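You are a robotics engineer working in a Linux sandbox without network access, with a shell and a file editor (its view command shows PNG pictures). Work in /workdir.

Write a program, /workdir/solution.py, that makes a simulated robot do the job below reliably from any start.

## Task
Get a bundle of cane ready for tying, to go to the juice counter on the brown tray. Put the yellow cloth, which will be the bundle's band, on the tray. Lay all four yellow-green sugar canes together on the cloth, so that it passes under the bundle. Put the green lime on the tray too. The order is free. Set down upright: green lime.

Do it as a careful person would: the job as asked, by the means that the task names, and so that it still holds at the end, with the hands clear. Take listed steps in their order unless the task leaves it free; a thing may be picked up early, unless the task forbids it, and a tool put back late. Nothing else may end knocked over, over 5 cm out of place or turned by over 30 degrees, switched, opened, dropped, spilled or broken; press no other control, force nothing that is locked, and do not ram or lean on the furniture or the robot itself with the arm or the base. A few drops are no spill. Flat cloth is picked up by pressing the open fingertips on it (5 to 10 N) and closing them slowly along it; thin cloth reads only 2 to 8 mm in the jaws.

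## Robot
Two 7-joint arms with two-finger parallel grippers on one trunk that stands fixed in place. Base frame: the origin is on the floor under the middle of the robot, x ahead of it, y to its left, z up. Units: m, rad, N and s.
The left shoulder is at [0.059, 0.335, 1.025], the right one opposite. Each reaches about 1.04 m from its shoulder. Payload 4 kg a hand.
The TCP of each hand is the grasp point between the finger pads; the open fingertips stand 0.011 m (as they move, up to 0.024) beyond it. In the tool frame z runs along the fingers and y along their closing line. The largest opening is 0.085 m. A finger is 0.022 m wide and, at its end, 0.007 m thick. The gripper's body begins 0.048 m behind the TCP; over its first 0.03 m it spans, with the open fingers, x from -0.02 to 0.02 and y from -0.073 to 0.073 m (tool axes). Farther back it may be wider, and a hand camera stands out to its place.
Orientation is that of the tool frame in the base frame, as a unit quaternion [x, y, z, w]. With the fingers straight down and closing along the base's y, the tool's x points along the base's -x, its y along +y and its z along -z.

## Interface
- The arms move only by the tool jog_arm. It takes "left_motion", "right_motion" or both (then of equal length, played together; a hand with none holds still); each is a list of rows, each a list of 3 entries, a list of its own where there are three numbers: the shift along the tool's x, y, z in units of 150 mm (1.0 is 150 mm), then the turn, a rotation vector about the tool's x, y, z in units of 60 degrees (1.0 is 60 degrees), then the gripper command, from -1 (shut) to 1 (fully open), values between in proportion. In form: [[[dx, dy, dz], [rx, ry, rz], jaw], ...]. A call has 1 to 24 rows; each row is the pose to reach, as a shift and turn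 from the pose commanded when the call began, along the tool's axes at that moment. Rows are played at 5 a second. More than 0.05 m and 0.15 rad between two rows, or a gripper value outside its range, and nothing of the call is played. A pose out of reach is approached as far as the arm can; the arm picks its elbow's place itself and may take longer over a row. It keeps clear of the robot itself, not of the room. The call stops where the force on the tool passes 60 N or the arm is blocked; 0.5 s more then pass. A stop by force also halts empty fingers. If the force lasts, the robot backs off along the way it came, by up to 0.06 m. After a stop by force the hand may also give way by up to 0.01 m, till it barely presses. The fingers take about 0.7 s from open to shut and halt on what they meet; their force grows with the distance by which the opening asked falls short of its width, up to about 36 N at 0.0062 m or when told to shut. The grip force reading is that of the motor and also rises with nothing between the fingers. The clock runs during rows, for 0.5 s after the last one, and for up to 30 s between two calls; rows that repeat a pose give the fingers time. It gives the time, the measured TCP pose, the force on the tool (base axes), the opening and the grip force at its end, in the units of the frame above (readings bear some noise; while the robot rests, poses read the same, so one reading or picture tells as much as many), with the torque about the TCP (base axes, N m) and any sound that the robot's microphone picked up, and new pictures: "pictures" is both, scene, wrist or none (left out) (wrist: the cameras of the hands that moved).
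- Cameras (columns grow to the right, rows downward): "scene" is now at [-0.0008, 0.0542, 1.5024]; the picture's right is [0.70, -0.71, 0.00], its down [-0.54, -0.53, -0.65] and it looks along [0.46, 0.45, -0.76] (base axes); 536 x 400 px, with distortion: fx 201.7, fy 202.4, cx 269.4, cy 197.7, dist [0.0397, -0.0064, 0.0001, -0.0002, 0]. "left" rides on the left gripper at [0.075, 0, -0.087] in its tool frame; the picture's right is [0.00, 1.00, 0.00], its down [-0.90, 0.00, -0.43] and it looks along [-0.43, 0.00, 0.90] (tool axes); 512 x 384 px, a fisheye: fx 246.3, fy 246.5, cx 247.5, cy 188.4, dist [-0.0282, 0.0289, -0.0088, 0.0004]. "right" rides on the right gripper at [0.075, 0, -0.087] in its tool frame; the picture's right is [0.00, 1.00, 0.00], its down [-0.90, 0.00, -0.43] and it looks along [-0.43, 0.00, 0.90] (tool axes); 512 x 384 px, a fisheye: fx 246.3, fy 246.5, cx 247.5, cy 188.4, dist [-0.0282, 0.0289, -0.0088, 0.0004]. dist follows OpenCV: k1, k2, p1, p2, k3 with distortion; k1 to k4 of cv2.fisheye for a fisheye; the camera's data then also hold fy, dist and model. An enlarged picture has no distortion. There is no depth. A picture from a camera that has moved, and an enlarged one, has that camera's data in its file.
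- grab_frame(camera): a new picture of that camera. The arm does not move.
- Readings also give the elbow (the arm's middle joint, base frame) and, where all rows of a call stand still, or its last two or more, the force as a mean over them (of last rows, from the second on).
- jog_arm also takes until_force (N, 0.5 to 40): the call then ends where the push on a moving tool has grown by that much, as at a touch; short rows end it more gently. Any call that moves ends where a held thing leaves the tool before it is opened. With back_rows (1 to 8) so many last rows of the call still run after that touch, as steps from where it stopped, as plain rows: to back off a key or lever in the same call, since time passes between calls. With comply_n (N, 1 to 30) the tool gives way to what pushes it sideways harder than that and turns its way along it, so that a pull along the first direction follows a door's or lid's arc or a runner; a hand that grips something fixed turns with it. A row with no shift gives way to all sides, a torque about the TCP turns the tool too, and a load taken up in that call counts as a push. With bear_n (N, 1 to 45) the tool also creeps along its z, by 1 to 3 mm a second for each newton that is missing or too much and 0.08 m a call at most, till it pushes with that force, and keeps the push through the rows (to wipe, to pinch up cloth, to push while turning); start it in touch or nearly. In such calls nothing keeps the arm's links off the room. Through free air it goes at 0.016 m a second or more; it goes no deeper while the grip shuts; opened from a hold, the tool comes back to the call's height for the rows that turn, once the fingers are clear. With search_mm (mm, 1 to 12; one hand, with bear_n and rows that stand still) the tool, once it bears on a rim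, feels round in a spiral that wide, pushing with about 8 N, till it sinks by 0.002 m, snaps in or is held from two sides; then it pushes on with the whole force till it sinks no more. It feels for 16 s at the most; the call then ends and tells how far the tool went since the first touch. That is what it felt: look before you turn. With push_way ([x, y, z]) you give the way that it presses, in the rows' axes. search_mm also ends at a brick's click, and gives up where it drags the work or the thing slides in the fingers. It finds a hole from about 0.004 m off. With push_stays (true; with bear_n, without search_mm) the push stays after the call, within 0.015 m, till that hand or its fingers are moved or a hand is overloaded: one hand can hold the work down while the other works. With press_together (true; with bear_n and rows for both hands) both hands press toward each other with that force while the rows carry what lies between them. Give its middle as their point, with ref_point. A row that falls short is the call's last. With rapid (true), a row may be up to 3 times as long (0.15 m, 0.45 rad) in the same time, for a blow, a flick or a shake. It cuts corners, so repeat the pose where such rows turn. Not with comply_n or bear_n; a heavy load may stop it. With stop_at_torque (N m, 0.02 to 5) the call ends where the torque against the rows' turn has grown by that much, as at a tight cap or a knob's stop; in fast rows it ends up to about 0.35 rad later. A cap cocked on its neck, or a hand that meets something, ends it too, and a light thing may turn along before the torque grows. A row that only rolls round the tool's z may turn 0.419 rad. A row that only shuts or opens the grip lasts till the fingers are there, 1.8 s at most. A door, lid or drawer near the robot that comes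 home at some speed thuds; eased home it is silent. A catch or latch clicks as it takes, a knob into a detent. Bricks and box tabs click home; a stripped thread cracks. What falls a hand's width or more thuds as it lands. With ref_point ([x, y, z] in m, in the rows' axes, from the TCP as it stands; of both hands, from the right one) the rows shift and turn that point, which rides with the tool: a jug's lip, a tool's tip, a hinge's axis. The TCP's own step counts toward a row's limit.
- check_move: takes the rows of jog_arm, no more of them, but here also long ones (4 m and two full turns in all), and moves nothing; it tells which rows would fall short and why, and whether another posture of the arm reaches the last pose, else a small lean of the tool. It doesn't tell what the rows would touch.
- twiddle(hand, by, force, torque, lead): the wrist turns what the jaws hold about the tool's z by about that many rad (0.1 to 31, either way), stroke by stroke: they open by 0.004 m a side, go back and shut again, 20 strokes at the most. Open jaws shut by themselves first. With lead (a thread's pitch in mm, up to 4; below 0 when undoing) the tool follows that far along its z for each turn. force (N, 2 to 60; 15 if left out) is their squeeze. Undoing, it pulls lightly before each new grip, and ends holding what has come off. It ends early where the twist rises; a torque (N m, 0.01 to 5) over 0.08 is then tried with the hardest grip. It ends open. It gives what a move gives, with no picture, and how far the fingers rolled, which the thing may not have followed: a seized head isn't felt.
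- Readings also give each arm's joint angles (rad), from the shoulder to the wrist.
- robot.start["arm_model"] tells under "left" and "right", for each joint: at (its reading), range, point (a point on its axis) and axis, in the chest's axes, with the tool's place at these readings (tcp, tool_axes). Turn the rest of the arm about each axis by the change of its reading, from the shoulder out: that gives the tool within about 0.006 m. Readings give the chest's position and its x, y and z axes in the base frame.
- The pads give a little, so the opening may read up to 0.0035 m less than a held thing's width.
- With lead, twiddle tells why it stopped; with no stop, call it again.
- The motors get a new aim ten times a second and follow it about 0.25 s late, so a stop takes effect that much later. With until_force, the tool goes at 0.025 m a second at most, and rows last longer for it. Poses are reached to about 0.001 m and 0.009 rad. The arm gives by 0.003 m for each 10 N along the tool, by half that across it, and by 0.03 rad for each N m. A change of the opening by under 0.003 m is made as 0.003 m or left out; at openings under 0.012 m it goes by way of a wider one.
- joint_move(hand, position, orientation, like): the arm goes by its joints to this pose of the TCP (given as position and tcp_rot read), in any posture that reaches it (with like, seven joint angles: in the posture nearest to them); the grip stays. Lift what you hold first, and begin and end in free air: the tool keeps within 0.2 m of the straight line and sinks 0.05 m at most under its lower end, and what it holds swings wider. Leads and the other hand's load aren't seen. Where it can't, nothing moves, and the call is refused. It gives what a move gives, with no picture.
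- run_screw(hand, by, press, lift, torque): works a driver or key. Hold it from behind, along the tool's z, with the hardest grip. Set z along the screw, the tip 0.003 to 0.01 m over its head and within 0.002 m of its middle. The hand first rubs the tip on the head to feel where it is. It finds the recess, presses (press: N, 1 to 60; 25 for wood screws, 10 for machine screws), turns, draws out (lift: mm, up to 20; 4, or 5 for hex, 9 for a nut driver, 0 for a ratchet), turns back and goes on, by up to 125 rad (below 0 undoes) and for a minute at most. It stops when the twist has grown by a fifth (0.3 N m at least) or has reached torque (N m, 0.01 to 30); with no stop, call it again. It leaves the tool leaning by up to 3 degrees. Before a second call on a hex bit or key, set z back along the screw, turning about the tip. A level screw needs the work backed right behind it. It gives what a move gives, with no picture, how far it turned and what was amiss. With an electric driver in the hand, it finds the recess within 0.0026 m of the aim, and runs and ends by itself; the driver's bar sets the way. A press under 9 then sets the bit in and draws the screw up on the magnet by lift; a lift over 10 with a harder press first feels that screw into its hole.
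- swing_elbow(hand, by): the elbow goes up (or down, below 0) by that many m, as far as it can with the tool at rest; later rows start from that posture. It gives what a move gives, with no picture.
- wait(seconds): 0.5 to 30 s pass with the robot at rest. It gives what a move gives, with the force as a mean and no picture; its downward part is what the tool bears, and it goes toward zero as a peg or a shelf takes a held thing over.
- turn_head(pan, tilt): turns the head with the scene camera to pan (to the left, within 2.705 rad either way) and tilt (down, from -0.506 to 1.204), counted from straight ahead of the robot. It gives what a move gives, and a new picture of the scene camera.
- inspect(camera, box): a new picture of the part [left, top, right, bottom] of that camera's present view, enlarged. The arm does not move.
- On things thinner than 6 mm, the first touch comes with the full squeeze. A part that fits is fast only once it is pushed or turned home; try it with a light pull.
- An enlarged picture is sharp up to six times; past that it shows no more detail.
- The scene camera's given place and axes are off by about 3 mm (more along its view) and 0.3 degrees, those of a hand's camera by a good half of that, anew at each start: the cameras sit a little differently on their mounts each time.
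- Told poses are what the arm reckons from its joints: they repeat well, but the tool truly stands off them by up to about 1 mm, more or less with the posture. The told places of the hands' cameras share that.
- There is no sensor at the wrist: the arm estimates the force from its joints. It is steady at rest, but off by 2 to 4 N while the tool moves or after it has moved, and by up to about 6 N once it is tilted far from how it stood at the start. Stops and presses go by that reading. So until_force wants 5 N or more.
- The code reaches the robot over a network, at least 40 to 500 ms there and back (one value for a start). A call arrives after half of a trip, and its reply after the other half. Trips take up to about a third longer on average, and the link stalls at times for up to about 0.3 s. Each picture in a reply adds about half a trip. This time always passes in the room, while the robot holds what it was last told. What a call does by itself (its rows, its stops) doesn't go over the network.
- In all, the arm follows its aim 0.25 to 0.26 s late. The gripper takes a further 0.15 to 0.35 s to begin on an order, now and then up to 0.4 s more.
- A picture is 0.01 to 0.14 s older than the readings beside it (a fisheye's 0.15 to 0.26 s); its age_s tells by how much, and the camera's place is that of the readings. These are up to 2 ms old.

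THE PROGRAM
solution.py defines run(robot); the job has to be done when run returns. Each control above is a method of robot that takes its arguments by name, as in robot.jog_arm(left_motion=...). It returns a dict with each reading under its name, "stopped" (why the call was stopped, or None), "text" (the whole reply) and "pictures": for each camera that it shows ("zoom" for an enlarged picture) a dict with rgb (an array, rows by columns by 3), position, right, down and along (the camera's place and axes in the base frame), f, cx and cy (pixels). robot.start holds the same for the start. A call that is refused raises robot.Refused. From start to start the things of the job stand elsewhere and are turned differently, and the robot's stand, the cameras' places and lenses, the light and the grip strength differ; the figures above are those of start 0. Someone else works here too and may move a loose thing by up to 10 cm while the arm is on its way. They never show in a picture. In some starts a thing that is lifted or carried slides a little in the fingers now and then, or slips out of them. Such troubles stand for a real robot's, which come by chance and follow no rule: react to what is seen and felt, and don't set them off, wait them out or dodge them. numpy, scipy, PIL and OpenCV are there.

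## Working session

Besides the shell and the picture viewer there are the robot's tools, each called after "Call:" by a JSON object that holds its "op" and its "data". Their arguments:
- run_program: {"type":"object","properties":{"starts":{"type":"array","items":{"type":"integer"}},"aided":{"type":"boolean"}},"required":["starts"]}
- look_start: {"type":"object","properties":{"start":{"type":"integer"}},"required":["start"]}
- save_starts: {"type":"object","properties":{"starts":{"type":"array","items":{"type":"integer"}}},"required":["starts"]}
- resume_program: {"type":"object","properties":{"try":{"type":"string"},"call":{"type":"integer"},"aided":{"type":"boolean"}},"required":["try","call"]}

Start 0 reads:
t: 0.0
left_position: [0.3621, 0.5073, 1.1665]
left_tcp_rot: [0.0, 1.0, 0.0, 0.0]
left_ft_force: [0.0, 0.0, 0.0]
left_torque: [0.0, 0.0, 0.0]
left_opening: 0.0852
left_grip_force: 0.0
left_joint angles: [-0.204, 0.084, 0.374, 1.391, -0.031, 1.672, -2.569]
left_elbow: [0.095, 0.3429, 1.4439]
right_position: [0.3726, 0.0507, 1.1083]
right_tcp_rot: [0.0, 1.0, 0.0, 0.0]
right_ft_force: [0.0, 0.0, 0.0]
right_torque: [0.0, 0.0, 0.0]
right_opening: 0.0852
right_grip_force: 0.1
right_joint angles: [0.96, 0.436, 0.14, 1.1, -0.059, 1.609, 2.306]
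right_elbow: [0.167, -0.187, 1.4061]
chest position: [-0.0001, 0.0001, 1.0249]
chest axes: [[1.0, 0.0, 0.0], [0.0, 1.0, 0.0], [0.0, 0.0, 1.0]]
head pan, tilt: [0.777, 0.866]
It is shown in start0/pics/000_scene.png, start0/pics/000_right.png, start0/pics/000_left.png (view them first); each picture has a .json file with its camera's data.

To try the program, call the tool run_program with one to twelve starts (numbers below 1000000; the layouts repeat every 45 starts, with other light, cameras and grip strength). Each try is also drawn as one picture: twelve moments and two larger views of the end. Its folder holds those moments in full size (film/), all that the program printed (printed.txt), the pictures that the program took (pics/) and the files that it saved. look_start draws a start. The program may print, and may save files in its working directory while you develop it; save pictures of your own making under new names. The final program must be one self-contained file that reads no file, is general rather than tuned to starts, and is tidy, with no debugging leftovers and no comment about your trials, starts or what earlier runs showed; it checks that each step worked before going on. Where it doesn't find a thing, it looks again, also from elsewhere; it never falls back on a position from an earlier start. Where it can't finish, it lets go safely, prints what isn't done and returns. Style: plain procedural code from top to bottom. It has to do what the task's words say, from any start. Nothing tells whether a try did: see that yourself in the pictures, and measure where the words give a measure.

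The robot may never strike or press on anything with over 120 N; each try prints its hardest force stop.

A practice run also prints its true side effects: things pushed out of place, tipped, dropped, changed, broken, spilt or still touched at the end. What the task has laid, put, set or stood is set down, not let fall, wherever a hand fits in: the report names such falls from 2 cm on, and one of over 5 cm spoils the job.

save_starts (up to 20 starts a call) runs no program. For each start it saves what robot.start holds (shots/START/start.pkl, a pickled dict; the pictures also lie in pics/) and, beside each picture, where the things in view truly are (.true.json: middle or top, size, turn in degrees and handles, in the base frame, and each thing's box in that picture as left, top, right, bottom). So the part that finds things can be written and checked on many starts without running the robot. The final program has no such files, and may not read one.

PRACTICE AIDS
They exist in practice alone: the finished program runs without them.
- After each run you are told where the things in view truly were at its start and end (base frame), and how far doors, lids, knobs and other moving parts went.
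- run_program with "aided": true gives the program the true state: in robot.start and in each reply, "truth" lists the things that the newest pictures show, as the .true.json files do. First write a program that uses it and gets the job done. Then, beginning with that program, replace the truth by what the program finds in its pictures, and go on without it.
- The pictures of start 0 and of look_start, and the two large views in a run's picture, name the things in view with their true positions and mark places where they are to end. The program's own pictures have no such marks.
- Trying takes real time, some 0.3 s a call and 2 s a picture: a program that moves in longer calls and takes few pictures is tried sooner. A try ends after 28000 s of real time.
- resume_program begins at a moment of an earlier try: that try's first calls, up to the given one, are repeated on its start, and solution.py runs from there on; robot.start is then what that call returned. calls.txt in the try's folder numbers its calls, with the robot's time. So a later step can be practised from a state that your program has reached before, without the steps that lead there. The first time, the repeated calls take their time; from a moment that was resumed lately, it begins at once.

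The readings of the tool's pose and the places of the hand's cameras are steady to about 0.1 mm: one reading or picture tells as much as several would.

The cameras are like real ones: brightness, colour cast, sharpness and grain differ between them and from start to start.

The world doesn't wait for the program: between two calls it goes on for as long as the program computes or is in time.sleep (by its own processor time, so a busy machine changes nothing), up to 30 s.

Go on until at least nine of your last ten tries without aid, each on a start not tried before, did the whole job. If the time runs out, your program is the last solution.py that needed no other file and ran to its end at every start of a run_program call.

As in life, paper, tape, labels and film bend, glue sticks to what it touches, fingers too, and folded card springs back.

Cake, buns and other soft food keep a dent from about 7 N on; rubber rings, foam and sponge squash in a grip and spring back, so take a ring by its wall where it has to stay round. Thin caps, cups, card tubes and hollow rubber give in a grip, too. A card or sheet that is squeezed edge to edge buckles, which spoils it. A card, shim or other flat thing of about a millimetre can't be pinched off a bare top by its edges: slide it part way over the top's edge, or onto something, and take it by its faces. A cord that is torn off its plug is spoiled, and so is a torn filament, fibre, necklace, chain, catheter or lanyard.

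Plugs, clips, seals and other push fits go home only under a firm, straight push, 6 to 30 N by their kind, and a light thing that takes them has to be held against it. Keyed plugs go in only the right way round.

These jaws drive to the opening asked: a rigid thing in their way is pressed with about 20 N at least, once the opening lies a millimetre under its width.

```bash
cd /workdir; ls -laR . | head -50; cat start0/pics/*.json | head -150; nproc; python3 -V; pip list 2>/dev/null
```

```text
.:
total 16
drwxr-xr-x  4 agent agent 4096 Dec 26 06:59 .
drwxr-xr-x 22 root  root  4096 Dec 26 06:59 ..
drwxr-xr-x  2 agent agent 4096 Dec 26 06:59 pics
drwxr-xr-x  3 agent agent 4096 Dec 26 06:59 start0

./pics:
total 8
drwxr-xr-x 2 agent agent 4096 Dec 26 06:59 .
drwxr-xr-x 4 agent agent 4096 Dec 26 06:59 ..

./start0:
total 12
drwxr-xr-x 3 agent agent 4096 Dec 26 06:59 .
drwxr-xr-x 4 agent agent 4096 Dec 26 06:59 ..
drwxr-xr-x 2 agent agent 4096 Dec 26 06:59 pics

./start0/pics:
total 868
drwxr-xr-x 2 agent agent   4096 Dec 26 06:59 .
drwxr-xr-x 3 agent agent   4096 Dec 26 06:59 ..
-rw-r--r-- 1 agent agent    273 Jan  1  1970 000_left.json
-rw-r--r-- 1 agent agent 268542 Jan  1  1970 000_left.png
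-rw-r--r-- 1 agent agent    273 Jan  1  1970 000_right.json
-rw-r--r-- 1 agent agent 277161 Jan  1  1970 000_right.png
-rw-r--r-- 1 agent agent    277 Jan  1  1970 000_scene.json
-rw-r--r-- 1 agent agent 317561 Jan  1  1970 000_scene.png
{"position": [0.2867, 0.5068, 1.2544], "right": [-0.001, 1.0, -0.0007], "down": [0.9021, 0.0012, 0.4315], "along": [0.4315, -0.0002, -0.9021], "f": 246.3, "cx": 247.5, "cy": 188.4, "fy": 246.5, "dist": [-0.0282, 0.0289, -0.0088, 0.0004], "model": "fisheye", "age_s": 0.211}{"position": [0.2975, 0.0507, 1.1953], "right": [0.0002, 1.0, -0.0008], "down": [0.9022, 0.0002, 0.4312], "along": [0.4312, -0.0008, -0.9022], "f": 246.3, "cx": 247.5, "cy": 188.4, "fy": 246.5, "dist": [-0.0282, 0.0289, -0.0088, 0.0004], "model": "fisheye", "age_s": 0.246}{"position": [-0.0008, 0.0542, 1.5024], "right": [0.7005, -0.7136, 0.0], "down": [-0.5436, -0.5336, -0.648], "along": [0.4624, 0.4539, -0.7617], "f": 201.7, "cx": 269.4, "cy": 197.7, "fy": 202.4, "dist": [0.0397, -0.0064, 0.0001, -0.0002, 0], "model": "radial", "age_s": 0.074}2
Python 3.13.15
```

View /workdir/start0/pics/000_scene.png

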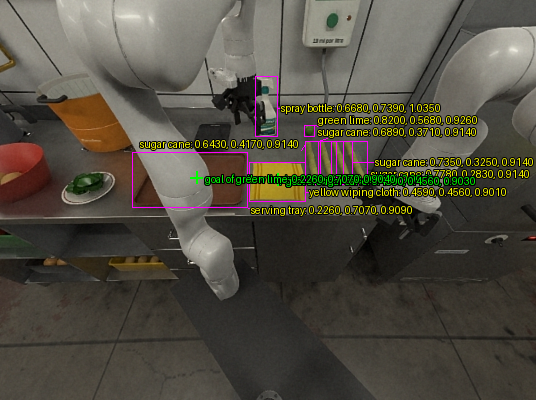

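View /workdir/start0/pics/000_right.png

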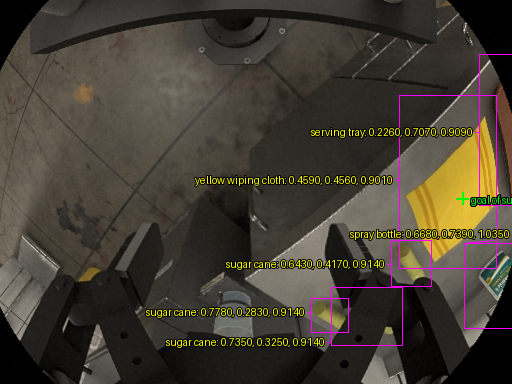

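View /workdir/start0/pics/000_left.png

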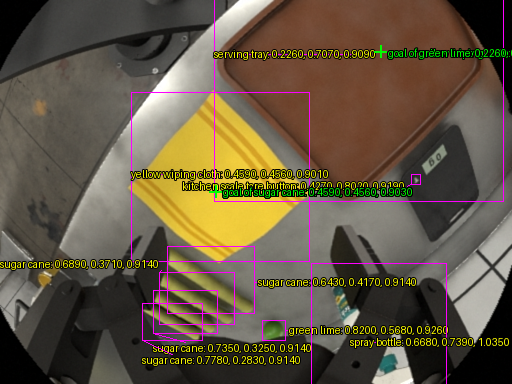

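Call:
{"op": "save_starts", "data": {"starts": [0,1,2,3,4,5,6,7,8,9,10,11,12,13,14,15,16,17,18,19]}}

```text
shots/0: start.pkl, pics/000_scene.true.json, pics/000_right.true.json, pics/000_left.true.json
shots/1: start.pkl, pics/000_scene.true.json, pics/000_right.true.json, pics/000_left.true.json
shots/2: start.pkl, pics/000_scene.true.json, pics/000_right.true.json, pics/000_left.true.json
shots/3: start.pkl, pics/000_scene.true.json, pics/000_right.true.json, pics/000_left.true.json
shots/4: start.pkl, pics/000_scene.true.json, pics/000_right.true.json, pics/000_left.true.json
shots/5: start.pkl, pics/000_scene.true.json, pics/000_right.true.json, pics/000_left.true.json
shots/6: start.pkl, pics/000_scene.true.json, pics/000_right.true.json, pics/000_left.true.json
shots/7: start.pkl, pics/000_scene.true.json, pics/000_right.true.json, pics/000_left.true.json
shots/8: start.pkl, pics/000_scene.true.json, pics/000_right.true.json, pics/000_left.true.json
shots/9: start.pkl, pics/000_scene.true.json, pics/000_right.true.json, pics/000_left.true.json
shots/10: start.pkl, pics/000_scene.true.json, pics/000_right.true.json, pics/000_left.true.json
shots/11: start.pkl, pics/000_scene.true.json, pics/000_right.true.json, pics/000_left.true.json
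shots/12: start.pkl, pics/000_scene.true.json, pics/000_right.true.json, pics/000_left.true.json
shots/13: start.pkl, pics/000_scene.true.json, pics/000_right.true.json, pics/000_left.true.json
shots/14: start.pkl, pics/000_scene.true.json, pics/000_right.true.json, pics/000_left.true.json
shots/15: start.pkl, pics/000_scene.true.json, pics/000_right.true.json, pics/000_left.true.json
shots/16: start.pkl, pics/000_scene.true.json, pics/000_right.true.json, pics/000_left.true.json
shots/17: start.pkl, pics/000_scene.true.json, pics/000_right.true.json, pics/000_left.true.json
shots/18: start.pkl, pics/000_scene.true.json, pics/000_right.true.json, pics/000_left.true.json
shots/19: start.pkl, pics/000_scene.true.json, pics/000_right.true.json, pics/000_left.true.json
```

Call:
{"op": "look_start", "data": {"start": 1}}

```text
t: 0.0
left_position: [0.3427, 0.1554, 1.2085]
left_tcp_rot: [0.0, 1.0, 0.0, 0.0]
left_ft_force: [0.0, 0.0, 0.0]
left_torque: [0.0, 0.0, 0.0]
left_opening: 0.0851
left_grip_force: 0.0
left_joint angles: [0.532, 0.065, -0.019, 1.272, 0.002, 1.806, 2.592]
left_elbow: [0.0858, 0.3211, 1.4448]
right_position: [0.4049, -0.2176, 1.1084]
right_tcp_rot: [0.0, 1.0, 0.001, 0.001]
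right_ft_force: [0.0, 0.0, 0.0]
right_torque: [0.0, 0.0, 0.0]
right_opening: 0.0851
right_grip_force: 0.1
right_joint angles: [-0.62, 0.318, -1.265, 1.506, 0.304, 1.536, 2.499]
right_elbow: [0.1571, -0.4111, 1.426]
chest position: [0.0001, -0.0001, 1.0247]
chest axes: [[1.0, -0.0004, 0.0], [0.0004, 1.0, 0.0], [0.0, 0.0, 1.0]]
head pan, tilt: [0.094, 0.857]
pictures: runs/002_start1/pics/000_scene.png, runs/002_start1/pics/000_right.png, runs/002_start1/pics/000_left.png
```

Call:
{"op": "save_starts", "data": {"starts": [20,21,22,23,24,25,26,27,28,29]}}

```text
shots/20: start.pkl, pics/000_scene.true.json, pics/000_right.true.json, pics/000_left.true.json
shots/21: start.pkl, pics/000_scene.true.json, pics/000_right.true.json, pics/000_left.true.json
shots/22: start.pkl, pics/000_scene.true.json, pics/000_right.true.json, pics/000_left.true.json
shots/23: start.pkl, pics/000_scene.true.json, pics/000_right.true.json, pics/000_left.true.json
shots/24: start.pkl, pics/000_scene.true.json, pics/000_right.true.json, pics/000_left.true.json
shots/25: start.pkl, pics/000_scene.true.json, pics/000_right.true.json, pics/000_left.true.json
shots/26: start.pkl, pics/000_scene.true.json, pics/000_right.true.json, pics/000_left.true.json
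shots/27: start.pkl, pics/000_scene.true.json, pics/000_right.true.json, pics/000_left.true.json
shots/28: start.pkl, pics/000_scene.true.json, pics/000_right.true.json, pics/000_left.true.json
shots/29: start.pkl, pics/000_scene.true.json, pics/000_right.true.json, pics/000_left.true.json
```

```bash
cd /workdir; cat shots/0/pics/000_scene.true.json; echo; cat shots/0/pics/000_left.true.json; python3 -c "
import pickle
s=pickle.load(open('shots/0/start.pkl','rb'))
for k,v in s.items():
    if k=='pictures':
        for c,p in v.items(): print(c,{a:(b if a!='rgb' else b.shape) for a,b in p.items()})
    else: print(k,repr(v))
"; python3 -c "import cv2,numpy,scipy;print(cv2.__version__,numpy.__version__,scipy.__version__)"
```

```text
{"time_s": 0.0, "things": [{"name": "yellow wiping cloth", "centre": [0.459, 0.456, 0.901], "corners": [[0.61, 0.452, 0.901], [0.46, 0.61, 0.902], [0.3, 0.459, 0.901], [0.45, 0.301, 0.902]], "top_z": 0.902, "own_corners": [[0.3, 0.459, 0.901], [0.45, 0.301, 0.902], [0.61, 0.452, 0.901], [0.46, 0.61, 0.902]], "lies_open": 1.0, "box": [249, 162, 305, 201]}, {"name": "tray1", "top": [0.226, 0.707, 0.904], "size": [0.294, 0.394], "yaw": -135.0}, {"name": "sugar cane", "centre": [0.643, 0.417, 0.914], "size": [0.031, 0.031, 0.26], "yaw": -45.0, "tilt": 90, "foot_top_z": [0.894, 0.935], "box": [305, 141, 320, 184]}, {"name": "sugar cane", "centre": [0.689, 0.371, 0.914], "size": [0.031, 0.031, 0.26], "yaw": -45.0, "tilt": 90, "foot_top_z": [0.894, 0.935], "box": [318, 141, 336, 184]}, {"name": "sugar cane", "centre": [0.735, 0.325, 0.914], "size": [0.031, 0.031, 0.26], "yaw": -45.0, "tilt": 90, "foot_top_z": [0.894, 0.935], "box": [331, 141, 352, 184]}, {"name": "sugar cane", "centre": [0.778, 0.283, 0.914], "size": [0.031, 0.031, 0.26], "yaw":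 -45.0, "tilt": 90, "foot_top_z": [0.894, 0.935], "box": [343, 141, 367, 184]}, {"name": "green lime", "centre": [0.82, 0.568, 0.926], "size": [0.052, 0.052, 0.052], "yaw": 142.0, "tilt": 0, "foot_top_z": [0.9, 0.952], "box": [304, 125, 314, 136]}, {"name": "serving tray", "centre": [0.226, 0.707, 0.909], "size": [0.3, 0.4, 0.018], "yaw": -135.0, "tilt": 0, "foot_top_z": [0.9, 0.918], "box": [132, 152, 247, 207]}, {"name": "kitchen scale tare button", "centre": [0.427, 0.802, 0.919], "handles": [[0.427, 0.802, 0.921]], "moves": "slides", "axis": [0.0, 0.0, -1.0], "now": -0.0, "shut_open": [0.0, 0.002]}, {"name": "spray bottle", "centre": [0.668, 0.739, 1.035], "size": [0.111, 0.058, 0.27], "yaw": -45.0, "tilt": 0, "foot_top_z": [0.9, 1.17], "box": [255, 76, 277, 136]}]}
{"time_s": 0.0, "things": [{"name": "yellow wiping cloth", "centre": [0.459, 0.456, 0.901], "corners": [[0.61, 0.452, 0.901], [0.46, 0.61, 0.902], [0.3, 0.459, 0.901], [0.45, 0.301, 0.902]], "top_z": 0.902, "own_corners": [[0.3, 0.459, 0.901], [0.45, 0.301, 0.902], [0.61, 0.452, 0.901], [0.46, 0.61, 0.902]], "lies_open": 1.0, "box": [131, 92, 309, 261]}, {"name": "tray1", "top": [0.226, 0.707, 0.904], "size": [0.294, 0.394], "yaw": -135.0}, {"name": "sugar cane", "centre": [0.643, 0.417, 0.914], "size": [0.031, 0.031, 0.26], "yaw": -45.0, "tilt": 90, "foot_top_z": [0.894, 0.935], "box": [167, 246, 254, 313]}, {"name": "sugar cane", "centre": [0.689, 0.371, 0.914], "size": [0.031, 0.031, 0.26], "yaw": -45.0, "tilt": 90, "foot_top_z": [0.894, 0.935], "box": [159, 272, 234, 324]}, {"name": "sugar cane", "centre": [0.735, 0.325, 0.914], "size": [0.031, 0.031, 0.26], "yaw": -45.0, "tilt": 90, "foot_top_z": [0.894, 0.935], "box": [153, 290, 217, 333]}, {"name": "sugar cane", "centre": [0.778, 0.283, 0.914], "size":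 [0.031, 0.031, 0.26], "yaw": -45.0, "tilt": 90, "foot_top_z": [0.894, 0.935], "box": [142, 303, 202, 340]}, {"name": "green lime", "centre": [0.82, 0.568, 0.926], "size": [0.052, 0.052, 0.052], "yaw": 142.0, "tilt": 0, "foot_top_z": [0.9, 0.952], "box": [262, 320, 285, 340]}, {"name": "serving tray", "centre": [0.226, 0.707, 0.909], "size": [0.3, 0.4, 0.018], "yaw": -135.0, "tilt": 0, "foot_top_z": [0.9, 0.918], "box": [214, -89, 503, 201]}, {"name": "kitchen scale tare button", "centre": [0.427, 0.802, 0.919], "handles": [[0.427, 0.802, 0.921]], "moves": "slides", "axis": [0.0, 0.0, -1.0], "now": -0.0, "shut_open": [0.0, 0.002], "box": [411, 174, 420, 184]}, {"name": "spray bottle", "centre": [0.668, 0.739, 1.035], "size": [0.111, 0.058, 0.27], "yaw": -45.0, "tilt": 0, "foot_top_z": [0.9, 1.17], "box": [311, 263, 446, 410]}]}stopped None
text 't: 0.0\nleft_position: [0.3621, 0.5073, 1.1665]\nleft_tcp_rot: [0.0, 1.0, 0.0, 0.0]\nleft_ft_force: [0.0, 0.0, 0.0]\nleft_torque: [0.0, 0.0, 0.0]\nleft_opening: 0.0852\nleft_grip_force: 0.0\nleft_joint angles: [-0.204, 0.084, 0.374, 1.391, -0.031, 1.672, -2.569]\nleft_elbow: [0.095, 0.3429, 1.4439]\nright_position: [0.3726, 0.0507, 1.1083]\nright_tcp_rot: [0.0, 1.0, 0.0, 0.0]\nright_ft_force: [0.0, 0.0, 0.0]\nright_torque: [0.0, 0.0, 0.0]\nright_opening: 0.0852\nright_grip_force: 0.1\nright_joint angles: [0.96, 0.436, 0.14, 1.1, -0.059, 1.609, 2.306]\nright_elbow: [0.167, -0.187, 1.4061]\nchest position: [-0.0001, 0.0001, 1.0249]\nchest axes: [[1.0, 0.0, 0.0], [0.0, 1.0, 0.0], [0.0, 0.0, 1.0]]\nhead pan, tilt: [0.777, 0.866]'
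t 0.0
left_position [0.3621, 0.5073, 1.1665]
left_tcp_rot [0.0, 1.0, 0.0, 0.0]
left_ft_force [0.0, 0.0, 0.0]
left_torque [0.0, 0.0, 0.0]
left_opening 0.0852
left_grip_force 0.0
left_joint angles [-0.204, 0.084, 0.374, 1.391, -0.031, 1.672, -2.569]
left_elbow [0.095, 0.3429, 1.4439]
right_position [0.3726, 0.0507, 1.1083]
right_tcp_rot [0.0, 1.0, 0.0, 0.0]
right_ft_force [0.0, 0.0, 0.0]
right_torque [0.0, 0.0, 0.0]
right_opening 0.0852
right_grip_force 0.1
right_joint angles [0.96, 0.436, 0.14, 1.1, -0.059, 1.609, 2.306]
right_elbow [0.167, -0.187, 1.4061]
chest position [-0.0001, 0.0001, 1.0249]
chest axes [[1.0, 0.0, 0.0], [0.0, 1.0, 0.0], [0.0, 0.0, 1.0]]
head pan, tilt [0.777, 0.866]
scene {'position': array([-8.0000e-04,  5.4200e-02,  1.5024e+00]), 'right': array([ 0.7005, -0.7136,  0.    ]), 'down': array([-0.5436, -0.5336, -0.648 ]), 'along': array([ 0.4624,  0.4539, -0.7617]), 'f': 201.7, 'cx': 269.4, 'cy': 197.7, 'fy': 202.4, 'dist': array([ 0.0397, -0.0064,  0.0001, -0.0002,  0.    ]), 'model': 'radial', 'age_s': 0.074, 'rgb': (400, 536, 3)}
right {'position': array([0.2975, 0.0507, 1.1953]), 'right': array([ 2.e-04,  1.e+00, -8.e-04]), 'down': array([9.022e-01, 2.000e-04, 4.312e-01]), 'along': array([ 4.312e-01, -8.000e-04, -9.022e-01]), 'f': 246.3, 'cx': 247.5, 'cy': 188.4, 'fy': 246.5, 'dist': array([-0.0282,  0.0289, -0.0088,  0.0004]), 'model': 'fisheye', 'age_s': 0.246, 'rgb': (384, 512, 3)}
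left {'position': array([0.2867, 0.5068, 1.2544]), 'right': array([-1.e-03,  1.e+00, -7.e-04]), 'down': array([0.9021, 0.0012, 0.4315]), 'along': array([ 4.315e-01, -2.000e-04, -9.021e-01]), 'f': 246.3, 'cx': 247.5, 'cy': 188.4, 'fy': 246.5, 'dist': array([-0.0282,  0.0289, -0.0088,  0.0004]), 'model': 'fisheye', 'age_s': 0.211, 'rgb': (384, 512, 3)}
arm_model {'left': {'at': [-0.20368, 0.0836, 0.37402, 1.39068, -0.03089, 1.67255, -2.56895], 'range': [[-3.05433, 3.05433], [-2.19911, 2.19911], [-3.05433, 3.05433], [0.03491, 2.53073], [-3.05433, 3.05433], [-2.04204, 2.04204], [-3.05433, 3.05433]], 'point': [[0.06, 0.33, -0.1284], [0.0589, 0.3353, 0.0], [0.0748, 0.3451, 0.2096], [0.0955, 0.3433, 0.4191], [0.2731, 0.4504, 0.4402], [0.3618, 0.5074, 0.451], [0.362, 0.5073, 0.2836]], 'axis': [[0.0, 0.0, -1.0], [-0.2023, 0.9793, 0.0], [0.0817, 0.0169, 0.9965], [-0.5448, 0.838, 0.0305], [0.8357, 0.5396, 0.1022], [-0.5424, 0.8401, -0.0002], [0.0006, 0.0001, -1.0]], 'slides': [False, False, False, False, False, False, False], 'tcp': [0.362, 0.5073, 0.1415], 'tool_axes': [[-1.0, -0.0006, -0.0006], [-0.0006, 1.0, 0.0001], [0.0006, 0.0001, -1.0]]}, 'right': {'at': [0.95976, 0.43616, 0.13963, 1.09938, -0.05899, 1.60972, 2.3061], 'range': [[-3.05433, 3.05433], [-2.19911, 2.19911], [-3.05433, 3.05433], [0.03491, 2.53073], [-3.05433, 3.05433], [-2.04204, 2.04204], [-3.05433, 3.05433]], 'point': [[0.06, -0.33, -0.1284], [0.0644, -0.3331, 0.0], [0.1206, -0.264, 0.1907], [0.1669, -0.1869, 0.381], [0.3019, -0.0282, 0.3887], [0.3728, 0.0504, 0.3929], [0.3727, 0.0506, 0.2254]], 'axis': [[0.0, 0.0, 1.0], [-0.8191, 0.5737, 0.0], [-0.2423, -0.346, -0.9064], [-0.7387, 0.6715, -0.0588], [-0.6704, -0.741, -0.0389], [-0.7415, 0.6709, 0.0001], [0.0001, -0.0001, 1.0]], 'slides': [False, False, False, False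, False, False, False], 'tcp': [0.3726, 0.0506, 0.0834], 'tool_axes': [[-1.0, 0.0002, 0.0001], [0.0002, 1.0, 0.0001], [-0.0001, 0.0001, -1.0]]}}
4.12.0 2.3.5 1.16.1
```

```bash
cd /workdir; mkdir -p dev; cat > dev/tab.py <<'E'
import json,glob,pickle,numpy as np
for s in range(45):
    try: st=pickle.load(open(f'shots/{s}/start.pkl','rb'))
    except: continue
    th={}
    for c in ['scene','left','right']:
        for t in json.load(open(f'shots/{s}/pics/000_{c}.true.json'))['things']:
            th[(t['name'],tuple(t.get('centre',t.get('top',[]))))]=t
    print('---',s,'L',st['left_position'],'R',st['right_position'],'head',st['head pan, tilt'])
    for (n,c),t in th.items():
        if n=='tray1':continue
        print('   ',n,c,t.get('size',''),t.get('yaw',''),t.get('own_corners',''))
E
python3 dev/tab.py | head -230
```

```text
--- 0 L [0.3621, 0.5073, 1.1665] R [0.3726, 0.0507, 1.1083] head [0.777, 0.866]
    yellow wiping cloth (0.459, 0.456, 0.901)   [[0.3, 0.459, 0.901], [0.45, 0.301, 0.902], [0.61, 0.452, 0.901], [0.46, 0.61, 0.902]]
    sugar cane (0.643, 0.417, 0.914) [0.031, 0.031, 0.26] -45.0 
    sugar cane (0.689, 0.371, 0.914) [0.031, 0.031, 0.26] -45.0 
    sugar cane (0.735, 0.325, 0.914) [0.031, 0.031, 0.26] -45.0 
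    sugar cane (0.778, 0.283, 0.914) [0.031, 0.031, 0.26] -45.0 
    green lime (0.82, 0.568, 0.926) [0.052, 0.052, 0.052] 142.0 
    serving tray (0.226, 0.707, 0.909) [0.3, 0.4, 0.018] -135.0 
    kitchen scale tare button (0.427, 0.802, 0.919)   
    spray bottle (0.668, 0.739, 1.035) [0.111, 0.058, 0.27] -45.0 
--- 1 L [0.3427, 0.1554, 1.2085] R [0.4049, -0.2176, 1.1084] head [0.094, 0.857]
    yellow wiping cloth (0.647, 0.048, 0.901)   [[0.536, 0.162, 0.901], [0.531, -0.056, 0.902], [0.751, -0.062, 0.901], [0.756, 0.156, 0.902]]
    sugar cane (0.75, -0.11, 0.914) [0.031, 0.031, 0.26] -90.0 
    sugar cane (0.75, -0.175, 0.914) [0.031, 0.031, 0.26] -90.0 
    sugar cane (0.75, -0.24, 0.914) [0.031, 0.031, 0.26] -90.0 
    sugar cane (0.75, -0.3, 0.914) [0.031, 0.031, 0.26] -90.0 
    green lime (0.955, -0.115, 0.926) [0.052, 0.052, 0.052] -139.0 
--- 2 L [0.3743, -0.0377, 1.1083] R [0.344, -0.4207, 1.2054] head [-0.253, 0.698]
    yellow wiping cloth (0.598, -0.176, 0.901)   [[0.6, -0.017, 0.901], [0.442, -0.167, 0.902], [0.593, -0.327, 0.901], [0.751, -0.177, 0.902]]
    sugar cane (0.559, -0.361, 0.914) [0.031, 0.031, 0.26] -135.0 
    sugar cane (0.513, -0.407, 0.914) [0.031, 0.031, 0.26] -135.0 
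    sugar cane (0.467, -0.453, 0.914) [0.031, 0.031, 0.26] -135.0 
    sugar cane (0.424, -0.495, 0.914) [0.031, 0.031, 0.26] -135.0 
    green lime (0.805, -0.544, 0.926) [0.052, 0.052, 0.052] 12.0 
    sanitiser dispenser button (0.713, -0.572, 1.345)   
--- 3 L [0.4321, 0.1572, 1.1354] R [0.3377, -0.1661, 1.2053] head [0.105, 0.689]
    yellow wiping cloth (0.697, -0.002, 0.901)   [[0.586, 0.112, 0.901], [0.581, -0.106, 0.902], [0.801, -0.112, 0.901], [0.806, 0.106, 0.902]]
    sugar cane (0.8, -0.16, 0.914) [0.031, 0.031, 0.26] -90.0 
    sugar cane (0.8, -0.225, 0.914) [0.031, 0.031, 0.26] -90.0 
    sugar cane (0.8, -0.29, 0.914) [0.031, 0.031, 0.26] -90.0 
    sugar cane (0.8, -0.35, 0.914) [0.031, 0.031, 0.26] -90.0 
    green lime (0.95, 0.126, 0.926) [0.052, 0.052, 0.052] 107.0 
    serving tray (0.71, 0.34, 0.909) [0.3, 0.4, 0.018] 180.0 
--- 4 L [0.3636, 0.0955, 1.1784] R [0.3262, -0.1874, 1.1888] head [0.201, 0.738]
    yellow wiping cloth (0.647, -0.002, 0.901)   [[0.536, 0.112, 0.901], [0.531, -0.106, 0.902], [0.751, -0.112, 0.901], [0.756, 0.106, 0.902]]
    sugar cane (0.75, -0.16, 0.914) [0.031, 0.031, 0.26] -90.0 
    sugar cane (0.75, -0.225, 0.914) [0.031, 0.031, 0.26] -90.0 
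    sugar cane (0.75, -0.29, 0.914) [0.031, 0.031, 0.26] -90.0 
    sugar cane (0.75, -0.35, 0.914) [0.031, 0.031, 0.26] -90.0 
    green lime (0.898, 0.088, 0.926) [0.052, 0.052, 0.052] -49.0 
--- 5 L [0.4503, 0.0932, 1.1081] R [0.3992, -0.2294, 1.1088] head [0.079, 0.724]
    yellow wiping cloth (0.697, -0.052, 0.901)   [[0.586, 0.063, 0.901], [0.581, -0.155, 0.902], [0.801, -0.162, 0.901], [0.806, 0.056, 0.902]]
    sugar cane (0.8, -0.21, 0.914) [0.031, 0.031, 0.26] -90.0 
    sugar cane (0.8, -0.275, 0.914) [0.031, 0.031, 0.26] -90.0 
    sugar cane (0.8, -0.34, 0.914) [0.031, 0.031, 0.26] -90.0 
    sugar cane (0.8, -0.4, 0.914) [0.031, 0.031, 0.26] -90.0 
    green lime (0.946, -0.083, 0.926) [0.052, 0.052, 0.052] 34.0 
    serving tray (0.671, 0.334, 0.909) [0.3, 0.4, 0.018] 0.0 
--- 6 L [0.3551, 0.1244, 1.1512] R [0.3401, -0.1612, 1.179] head [0.157, 0.604]
    yellow wiping cloth (0.647, -0.002, 0.901)   [[0.536, 0.112, 0.901], [0.531, -0.106, 0.902], [0.751, -0.112, 0.901], [0.756, 0.106, 0.902]]
    sugar cane (0.75, -0.16, 0.914) [0.031, 0.031, 0.26] -90.0 
    sugar cane (0.75, -0.225, 0.914) [0.031, 0.031, 0.26] -90.0 
    sugar cane (0.75, -0.29, 0.914) [0.031, 0.031, 0.26] -90.0 
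    sugar cane (0.75, -0.35, 0.914) [0.031, 0.031, 0.26] -90.0 
    green lime (0.872, -0.075, 0.926) [0.052, 0.052, 0.052] -132.0 
--- 7 L [0.4416, 0.1287, 1.1075] R [0.3434, -0.1543, 1.1744] head [0.147, 0.648]
    yellow wiping cloth (0.647, -0.052, 0.901)   [[0.536, 0.062, 0.901], [0.531, -0.156, 0.902], [0.751, -0.162, 0.901], [0.756, 0.056, 0.902]]
    sugar cane (0.75, -0.21, 0.914) [0.031, 0.031, 0.26] -90.0 
    sugar cane (0.75, -0.275, 0.914) [0.031, 0.031, 0.26] -90.0 
    sugar cane (0.75, -0.34, 0.914) [0.031, 0.031, 0.26] -90.0 
    sugar cane (0.75, -0.4, 0.914) [0.031, 0.031, 0.26] -90.0 
    green lime (0.875, 0.111, 0.926) [0.052, 0.052, 0.052] 106.0 
    serving tray (0.658, 0.344, 0.909) [0.3, 0.4, 0.018] -178.0 
--- 8 L [0.459, 0.0151, 1.1462] R [0.4007, -0.3667, 1.1722] head [-0.382, 0.597]
    yellow wiping cloth (0.668, -0.176, 0.901)   [[0.671, -0.017, 0.901], [0.513, -0.167, 0.902], [0.664, -0.327, 0.901], [0.822, -0.177, 0.902]]
    sugar cane (0.629, -0.361, 0.914) [0.031, 0.031, 0.26] -135.0 
    sugar cane (0.583, -0.407, 0.914) [0.031, 0.031, 0.26] -135.0 
    sugar cane (0.537, -0.453, 0.914) [0.031, 0.031, 0.26] -135.0 
    sugar cane (0.495, -0.495, 0.914) [0.031, 0.031, 0.26] -135.0 
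    green lime (0.846, -0.542, 0.926) [0.052, 0.052, 0.052] 12.0 
--- 9 L [0.3449, 0.1497, 1.1993] R [0.325, -0.1892, 1.2026] head [0.077, 0.738]
    yellow wiping cloth (0.647, -0.002, 0.901)   [[0.536, 0.112, 0.901], [0.531, -0.106, 0.902], [0.751, -0.112, 0.901], [0.756, 0.106, 0.902]]
    sugar cane (0.75, -0.16, 0.914) [0.031, 0.031, 0.26] -90.0 
    sugar cane (0.75, -0.225, 0.914) [0.031, 0.031, 0.26] -90.0 
    sugar cane (0.75, -0.29, 0.914) [0.031, 0.031, 0.26] -90.0 
    sugar cane (0.75, -0.35, 0.914) [0.031, 0.031, 0.26] -90.0 
    green lime (0.822, 0.054, 0.926) [0.052, 0.052, 0.052] -57.0 
--- 10 L [0.3551, 0.1246, 1.1707] R [0.415, -0.1988, 1.1385] head [0.108, 0.766]
    yellow wiping cloth (0.647, -0.002, 0.901)   [[0.536, 0.112, 0.901], [0.531, -0.106, 0.902], [0.751, -0.112, 0.901], [0.756, 0.106, 0.902]]
    sugar cane (0.75, -0.16, 0.914) [0.031, 0.031, 0.26] -90.0 
    sugar cane (0.75, -0.225, 0.914) [0.031, 0.031, 0.26] -90.0 
    sugar cane (0.75, -0.29, 0.914) [0.031, 0.031, 0.26] -90.0 
    sugar cane (0.75, -0.35, 0.914) [0.031, 0.031, 0.26] -90.0 
    green lime (0.981, -0.167, 0.926) [0.052, 0.052, 0.052] -40.0 
    serving tray (0.615, 0.354, 0.909) [0.3, 0.4, 0.018] -2.0 
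--- 11 L [0.3622, 0.1013, 1.1573] R [0.3402, -0.1612, 1.2072] head [0.222, 0.698]
    yellow wiping cloth (0.697, 0.048, 0.901)   [[0.586, 0.162, 0.901], [0.581, -0.056, 0.902], [0.801, -0.062, 0.901], [0.806, 0.156, 0.902]]
    sugar cane (0.8, -0.11, 0.914) [0.031, 0.031, 0.26] -90.0 
    sugar cane (0.8, -0.175, 0.914) [0.031, 0.031, 0.26] -90.0 
    sugar cane (0.8, -0.24, 0.914) [0.031, 0.031, 0.26] -90.0 
    sugar cane (0.8, -0.3, 0.914) [0.031, 0.031, 0.26] -90.0 
    green lime (0.941, -0.027, 0.926) [0.052, 0.052, 0.052] 9.0 
--- 12 L [0.4143, 0.1993, 1.1085] R [0.4101, -0.2075, 1.1583] head [0.243, 0.817]
    yellow wiping cloth (0.647, 0.048, 0.901)   [[0.536, 0.162, 0.901], [0.531, -0.056, 0.902], [0.751, -0.062, 0.901], [0.756, 0.156, 0.902]]
    sugar cane (0.75, -0.11, 0.914) [0.031, 0.031, 0.26] -90.0 
    sugar cane (0.75, -0.175, 0.914) [0.031, 0.031, 0.26] -90.0 
    sugar cane (0.75, -0.24, 0.914) [0.031, 0.031, 0.26] -90.0 
    sugar cane (0.75, -0.3, 0.914) [0.031, 0.031, 0.26] -90.0 
    green lime (0.866, 0.202, 0.926) [0.052, 0.052, 0.052] 7.0 
    serving tray (0.66, 0.39, 0.909) [0.3, 0.4, 0.018] 180.0 
--- 13 L [0.4284, 0.1659, 1.1082] R [0.356, -0.1206, 1.174] head [0.213, 0.668]
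    yellow wiping cloth (0.647, 0.048, 0.901)   [[0.536, 0.162, 0.901], [0.531, -0.056, 0.902], [0.751, -0.062, 0.901], [0.756, 0.156, 0.902]]
    sugar cane (0.75, -0.11, 0.914) [0.031, 0.031, 0.26] -90.0 
    sugar cane (0.75, -0.175, 0.914) [0.031, 0.031, 0.26] -90.0 
    sugar cane (0.75, -0.24, 0.914) [0.031, 0.031, 0.26] -90.0 
    sugar cane (0.75, -0.3, 0.914) [0.031, 0.031, 0.26] -90.0 
    green lime (0.883, 0.161, 0.926) [0.052, 0.052, 0.052] -97.0 
    serving tray (0.647, 0.387, 0.909) [0.3, 0.4, 0.018] 1.0 
--- 14 L [0.3746, -0.03, 1.1322] R [0.3191, -0.3304, 1.2201] head [-0.232, 0.829]
    yellow wiping cloth (0.598, -0.176, 0.901)   [[0.6, -0.017, 0.901], [0.442, -0.167, 0.902], [0.593, -0.327, 0.901], [0.751, -0.177, 0.902]]
    sugar cane (0.559, -0.361, 0.914) [0.031, 0.031, 0.26] -135.0 
    sugar cane (0.513, -0.407, 0.914) [0.031, 0.031, 0.26] -135.0 
    sugar cane (0.467, -0.453, 0.914) [0.031, 0.031, 0.26] -135.0 
    sugar cane (0.424, -0.495, 0.914) [0.031, 0.031, 0.26] -135.0 
    green lime (0.827, -0.527, 0.926) [0.052, 0.052, 0.052] 127.0 
--- 15 L [0.356, 0.1219, 1.1493] R [0.4031, -0.221, 1.1364] head [0.112, 0.642]
    yellow wiping cloth (0.647, -0.002, 0.901)   [[0.536, 0.112, 0.901], [0.531, -0.106, 0.902], [0.751, -0.112, 0.901], [0.756, 0.106, 0.902]]
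    sugar cane (0.75, -0.16, 0.914) [0.031, 0.031, 0.26] -90.0 
    sugar cane (0.75, -0.225, 0.914) [0.031, 0.031, 0.26] -90.0 
    sugar cane (0.75, -0.29, 0.914) [0.031, 0.031, 0.26] -90.0 
    sugar cane (0.75, -0.35, 0.914) [0.031, 0.031, 0.26] -90.0 
    green lime (0.993, 0.162, 0.926) [0.052, 0.052, 0.052] 40.0 
    serving tray (0.66, 0.34, 0.909) [0.3, 0.4, 0.018] 180.0 
--- 16 L [0.4392, 0.1365, 1.1347] R [0.4121, -0.2032, 1.1403] head [0.257, 0.689]
    yellow wiping cloth (0.647, -0.002, 0.901)   [[0.536, 0.113, 0.901], [0.531, -0.105, 0.902], [0.751, -0.112, 0.901], [0.756, 0.106, 0.902]]
    sugar cane (0.75, -0.16, 0.914) [0.031, 0.031, 0.26] -90.0 
    sugar cane (0.75, -0.225, 0.914) [0.031, 0.031, 0.26] -90.0 
    sugar cane (0.75, -0.29, 0.914) [0.031, 0.031, 0.26] -90.0 
    sugar cane (0.75, -0.35, 0.914) [0.031, 0.031, 0.26] -90.0 
    green lime (0.936, -0.091, 0.926) [0.052, 0.052, 0.052] -176.0 
    serving tray (0.648, 0.35, 0.909) [0.3, 0.4, 0.018] 0.0 
--- 17 L [0.3654, 0.0856, 1.1647] R [0.3336, -0.174, 1.2] head [0.117, 0.878]
    yellow wiping cloth (0.647, -0.052, 0.901)   [[0.536, 0.062, 0.901], [0.531, -0.156, 0.902], [0.751, -0.162, 0.901], [0.756, 0.056, 0.902]]
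    sugar cane (0.75, -0.21, 0.914) [0.031, 0.031, 0.26] -90.0 
    sugar cane (0.75, -0.275, 0.914) [0.031, 0.031, 0.26] -90.0 
    sugar cane (0.75, -0.34, 0.914) [0.031, 0.031, 0.26] -90.0 
    sugar cane (0.75, -0.4, 0.914) [0.031, 0.031, 0.26] -90.0 
    green lime (0.872, 0.027, 0.926) [0.052, 0.052, 0.052] -131.0 
    serving tray (0.66, 0.29, 0.909) [0.3, 0.4, 0.018] 180.0 
--- 18 L [0.4158, 0.1964, 1.1341] R [0.3455, -0.1488, 1.1688] head [0.133, 0.85]
    yellow wiping cloth (0.647, 0.048, 0.901)   [[0.536, 0.162, 0.901], [0.531, -0.056, 0.902], [0.751, -0.062, 0.901], [0.756, 0.156, 0.902]]
    sugar cane (0.75, -0.11, 0.914) [0.031, 0.031, 0.26] -90.0 
    sugar cane (0.75, -0.175, 0.914) [0.031, 0.031, 0.26] -90.0 
    sugar cane (0.75, -0.24, 0.914) [0.031, 0.031, 0.26] -90.0 
    sugar cane (0.75, -0.3, 0.914) [0.031, 0.031, 0.26] -90.0 
    green lime (0.84, 0.131, 0.926) [0.052, 0.052, 0.052] 134.0 
    serving tray (0.66, 0.39, 0.909) [0.3, 0.4, 0.018] 180.0 
--- 19 L [0.4299, 0.1633, 1.1077] R [0.3393, -0.1633, 1.1852] head [0.059, 0.646]
    yellow wiping cloth (0.697, 0.048, 0.901)   [[0.586, 0.162, 0.901], [0.581, -0.056, 0.902], [0.801, -0.062, 0.901], [0.806, 0.156, 0.902]]
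    sugar cane (0.8, -0.11, 0.914) [0.031, 0.031, 0.26] -90.0 
    sugar cane (0.8, -0.175, 0.914) [0.031, 0.031, 0.26] -90.0 
    sugar cane (0.8, -0.24, 0.914) [0.031, 0.031, 0.26] -90.0 
    sugar cane (0.8, -0.3, 0.914) [0.031, 0.031, 0.26] -90.0 
    green lime (0.932, 0.082, 0.926) [0.052, 0.052, 0.052] 164.0 
    serving tray (0.71, 0.39, 0.909) [0.3, 0.4, 0.018] 180.0 
--- 20 L [0.4143, 0.199, 1.1605] R [0.4186, -0.1889, 1.1507] head [0.239, 0.724]
    yellow wiping cloth (0.647, 0.048, 0.901)   [[0.536, 0.162, 0.901], [0.531, -0.056, 0.902], [0.751, -0.062, 0.901], [0.756, 0.156, 0.902]]
    sugar cane (0.75, -0.11, 0.914) [0.031, 0.031, 0.26] -90.0 
    sugar cane (0.75, -0.175, 0.914) [0.031, 0.031, 0.26] -90.0 
    sugar cane (0.75, -0.24, 0.914) [0.031, 0.031, 0.26] -90.0 
    sugar cane (0.75, -0.3, 0.914) [0.031, 0.031, 0.26] -90.0 
    green lime (0.974, -0.028, 0.926) [0.052, 0.052, 0.052] -66.0 
    serving tray (0.634, 0.407, 0.909) [0.3, 0.4, 0.018] -4.0 
--- 21 L [0.448, 0.1023, 1.1079] R [0.3189, -0.1999, 1.2008] head [0.049, 0.836]
    yellow wiping cloth (0.647, -0.002, 0.901)   [[0.536, 0.112, 0.901], [0.531, -0.106, 0.902], [0.751, -0.112, 0.901], [0.756, 0.106, 0.902]]
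    sugar cane (0.75, -0.16, 0.914) [0.031, 0.031, 0.26] -90.0 
    sugar cane (0.75, -0.225, 0.914) [0.031, 0.031, 0.26] -90.0 
    sugar cane (0.75, -0.29, 0.914) [0.031, 0.031, 0.26] -90.0 
    sugar cane (0.75, -0.35, 0.914) [0.031, 0.031, 0.26] -90.0 
    green lime (0.846, -0.057, 0.926) [0.052, 0.052, 0.052] 109.0 
    serving tray (0.66, 0.34, 0.909) [0.3, 0.4, 0.018] 180.0 
--- 22 L [0.432, 0.1595, 1.1086] R [0.3822, -0.2556, 1.1733] head [0.11, 0.791]
    yellow wiping cloth (0.647, -0.002, 0.901)   [[0.536, 0.112, 0.901], [0.531, -0.106, 0.902], [0.751, -0.112, 0.901], [0.756, 0.106, 0.902]]
    sugar cane (0.75, -0.16, 0.914) [0.031, 0.031, 0.26] -90.0 
    sugar cane (0.75, -0.225, 0.914) [0.031, 0.031, 0.26] -90.0 
    sugar cane (0.75, -0.29, 0.914) [0.031, 0.031, 0.26] -90.0 
    sugar cane (0.75, -0.35, 0.914) [0.031, 0.031, 0.26] -90.0 
    green lime (0.988, -0.168, 0.926) [0.052, 0.052, 0.052] 106.0 
    serving tray (0.643, 0.363, 0.909) [0.3, 0.4, 0.018] 3.0 
--- 23 L [0.3604, 0.1085, 1.1839] R [0.3437, -0.1509, 1.1607] head [0.119, 0.674]
    yellow wiping cloth (0.647, -0.002, 0.901)   [[0.536, 0.112, 0.901], [0.531, -0.106, 0.902], [0.751, -0.112, 0.901], [0.756, 0.106, 0.902]]
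    sugar cane (0.75, -0.16, 0.914) [0.031, 0.031, 0.26] -90.0 
    sugar cane (0.75, -0.225, 0.914) [0.031, 0.031, 0.26] -90.0 
    sugar cane (0.75, -0.29, 0.914) [0.031, 0.031, 0.26] -90.0 
    sugar cane (0.75, -0.35, 0.914) [0.031, 0.031, 0.26] -90.0 
    green lime (0.834, -0.044, 0.926) [0.052, 0.052, 0.052] -79.0 
--- 24 L [0.4292, 0.165, 1.1082] R [0.3353, -0.1717, 1.1853] head [0.213, 0.607]
    yellow wiping cloth (0.647, 0.048, 0.901)   [[0.536, 0.162, 0.901], [0.531, -0.056, 0.902], [0.751, -0.062, 0.901], [0.756, 0.156, 0.902]]
    sugar cane (0.75, -0.11, 0.914) [0.031, 0.031, 0.26] -90.0 
    sugar cane (0.75, -0.175, 0.914) [0.031, 0.031, 0.26] -90.0 
    sugar cane (0.75, -0.24, 0.914) [0.031, 0.031, 0.26] -90.0 
    sugar cane (0.75, -0.3, 0.914) [0.031, 0.031, 0.26] -90.0 
    green lime (0.85, 0.068, 0.926) [0.052, 0.052, 0.052] -97.0 
    serving tray (0.66, 0.39, 0.909) [0.3, 0.4, 0.018] 180.0 
--- 25 L [0.3564, 0.1207, 1.1573] R [0.4193, -0.1884, 1.1333] head [0.278, 0.852]
    yellow wiping cloth (0.697, 0.048, 0.901)   [[0.586, 0.162, 0.901], [0.581, -0.056, 0.902], [0.801, -0.062, 0.901], [0.806, 0.156, 0.902]]
    sugar cane (0.8, -0.11, 0.914) [0.031, 0.031, 0.26] -90.0 
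    sugar cane (0.8, -0.175, 0.914) [0.031, 0.031, 0.26] -90.0 
    sugar cane (0.8, -0.24, 0.914) [0.031, 0.031, 0.26] -90.0 
    sugar cane (0.8, -0.3, 0.914) [0.031, 0.031, 0.26] -90.0 
    green lime (0.962, 0.171, 0.926) [0.052, 0.052, 0.052] -17.0 
--- 26 L [0.3519, 0.1321, 1.1768] R [0.3391, -0.1622, 1.1801] head [0.084, 0.555]
    yellow wiping cloth (0.647, -0.002, 0.901)   [[0.536, 0.112, 0.901], [0.531, -0.106, 0.902], [0.751, -0.112, 0.901], [0.756, 0.106, 0.902]]
    sugar cane (0.75, -0.16, 0.914) [0.031, 0.031, 0.26] -90.0 
    sugar cane (0.75, -0.225, 0.914) [0.031, 0.031, 0.26] -90.0 
    sugar cane (0.75, -0.29, 0.914) [0.031, 0.031, 0.26] -90.0 
    sugar cane (0.75, -0.35, 0.914) [0.031, 0.031, 0.26] -90.0 
    green lime (0.948, -0.055, 0.926) [0.052, 0.052, 0.052] -31.0 
--- 27 L [0.3649, 0.0903, 1.1508] R [0.3316, -0.1776, 1.2226] head [0.096, 0.742]
    yellow wiping cloth (0.647, -0.002, 0.901)   [[0.536, 0.112, 0.901], [0.531, -0.106, 0.902], [0.751, -0.112, 0.901], [0.756, 0.106, 0.902]]
    sugar cane (0.75, -0.16, 0.914) [0.031, 0.031, 0.26] -90.0 
    sugar cane (0.75, -0.225, 0.914) [0.031, 0.031, 0.26] -90.0 
    sugar cane (0.75, -0.29, 0.914) [0.031, 0.031, 0.26] -90.0 
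    sugar cane (0.75, -0.35, 0.914) [0.031, 0.031, 0.26] -90.0 
    green lime (0.857, -0.042, 0.926) [0.052, 0.052, 0.052] -134.0 
--- 28 L [0.4522, 0.0818, 1.1085] R [0.3898, -0.2448, 1.1457] head [0.072, 0.784]
    yellow wiping cloth (0.647, -0.052, 0.901)   [[0.536, 0.063, 0.901], [0.531, -0.155, 0.902], [0.751, -0.162, 0.901], [0.756, 0.056, 0.902]]
    sugar cane (0.75, -0.21, 0.914) [0.031, 0.031, 0.26] -90.0 
    sugar cane (0.75, -0.275, 0.914) [0.031, 0.031, 0.26] -90.0 
    sugar cane (0.75, -0.34, 0.914) [0.031, 0.031, 0.26] -90.0 
    sugar cane (0.75, -0.4, 0.914) [0.031, 0.031, 0.26] -90.0 
    green lime (0.811, -0.135, 0.926) [0.052, 0.052, 0.052] -149.0 
    serving tray (0.66, 0.29, 0.909) [0.3, 0.4, 0.018] -180.0 
--- 29 L [0.4272, 0.1705, 1.1087] R [0.3364, -0.168, 1.172] head [0.182, 0.705]
    yellow wiping cloth (0.647, 0.048, 0.901)   [[0.536, 0.162, 0.901], [0.531, -0.056, 0.902], [0.751, -0.062, 0.901], [0.756, 0.156, 0.902]]
    sugar cane (0.75, -0.11, 0.914) [0.031, 0.031, 0.26] -90.0 
    sugar cane (0.75, -0.175, 0.914) [0.031, 0.031, 0.26] -90.0 
    sugar cane (0.75, -0.24, 0.914) [0.031, 0.031, 0.26] -90.0 
    sugar cane (0.75, -0.3, 0.914) [0.031, 0.031, 0.26] -90.0 
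    green lime (0.926, -0.043, 0.926) [0.052, 0.052, 0.052] -111.0 
```

```bash
cd /workdir; cat > dev/mont.py <<'E'
import sys,cv2,numpy as np
def mont(files,out,cols=3,scale=1.0,label=True):
    ims=[]
    for f in files:
        im=cv2.imread(f) if isinstance(f,str) else f
        if scale!=1: im=cv2.resize(im,None,fx=scale,fy=scale,interpolation=cv2.INTER_AREA if scale<1 else cv2.INTER_CUBIC)
        if label and isinstance(f,str): cv2.putText(im,f[-34:],(3,12),0,0.4,(255,0,255),1)
        ims.append(im)
    h=max(i.shape[0] for i in ims);w=max(i.shape[1] for i in ims)
    rows=(len(ims)+cols-1)//cols
    M=np.zeros((rows*h,cols*w,3),np.uint8)
    for k,i in enumerate(ims):
        M[k//cols*h:k//cols*h+i.shape[0],k%cols*w:k%cols*w+i.shape[1]]=i
    cv2.imwrite(out,M)
if __name__=='__main__':
    mont(sys.argv[4:],sys.argv[1],int(sys.argv[2]),float(sys.argv[3]))
E
python3 dev/mont.py /tmp/a.png 3 1 $(for i in 0 1 2 3 4 5 6 7 8; do echo shots/$i/pics/000_scene.png; done)
python3 dev/mont.py /tmp/b.png 3 1 $(for i in 9 10 11 12 13 14 15 16 17; do echo shots/$i/pics/000_scene.png; done)
```

```text
(no output)
```

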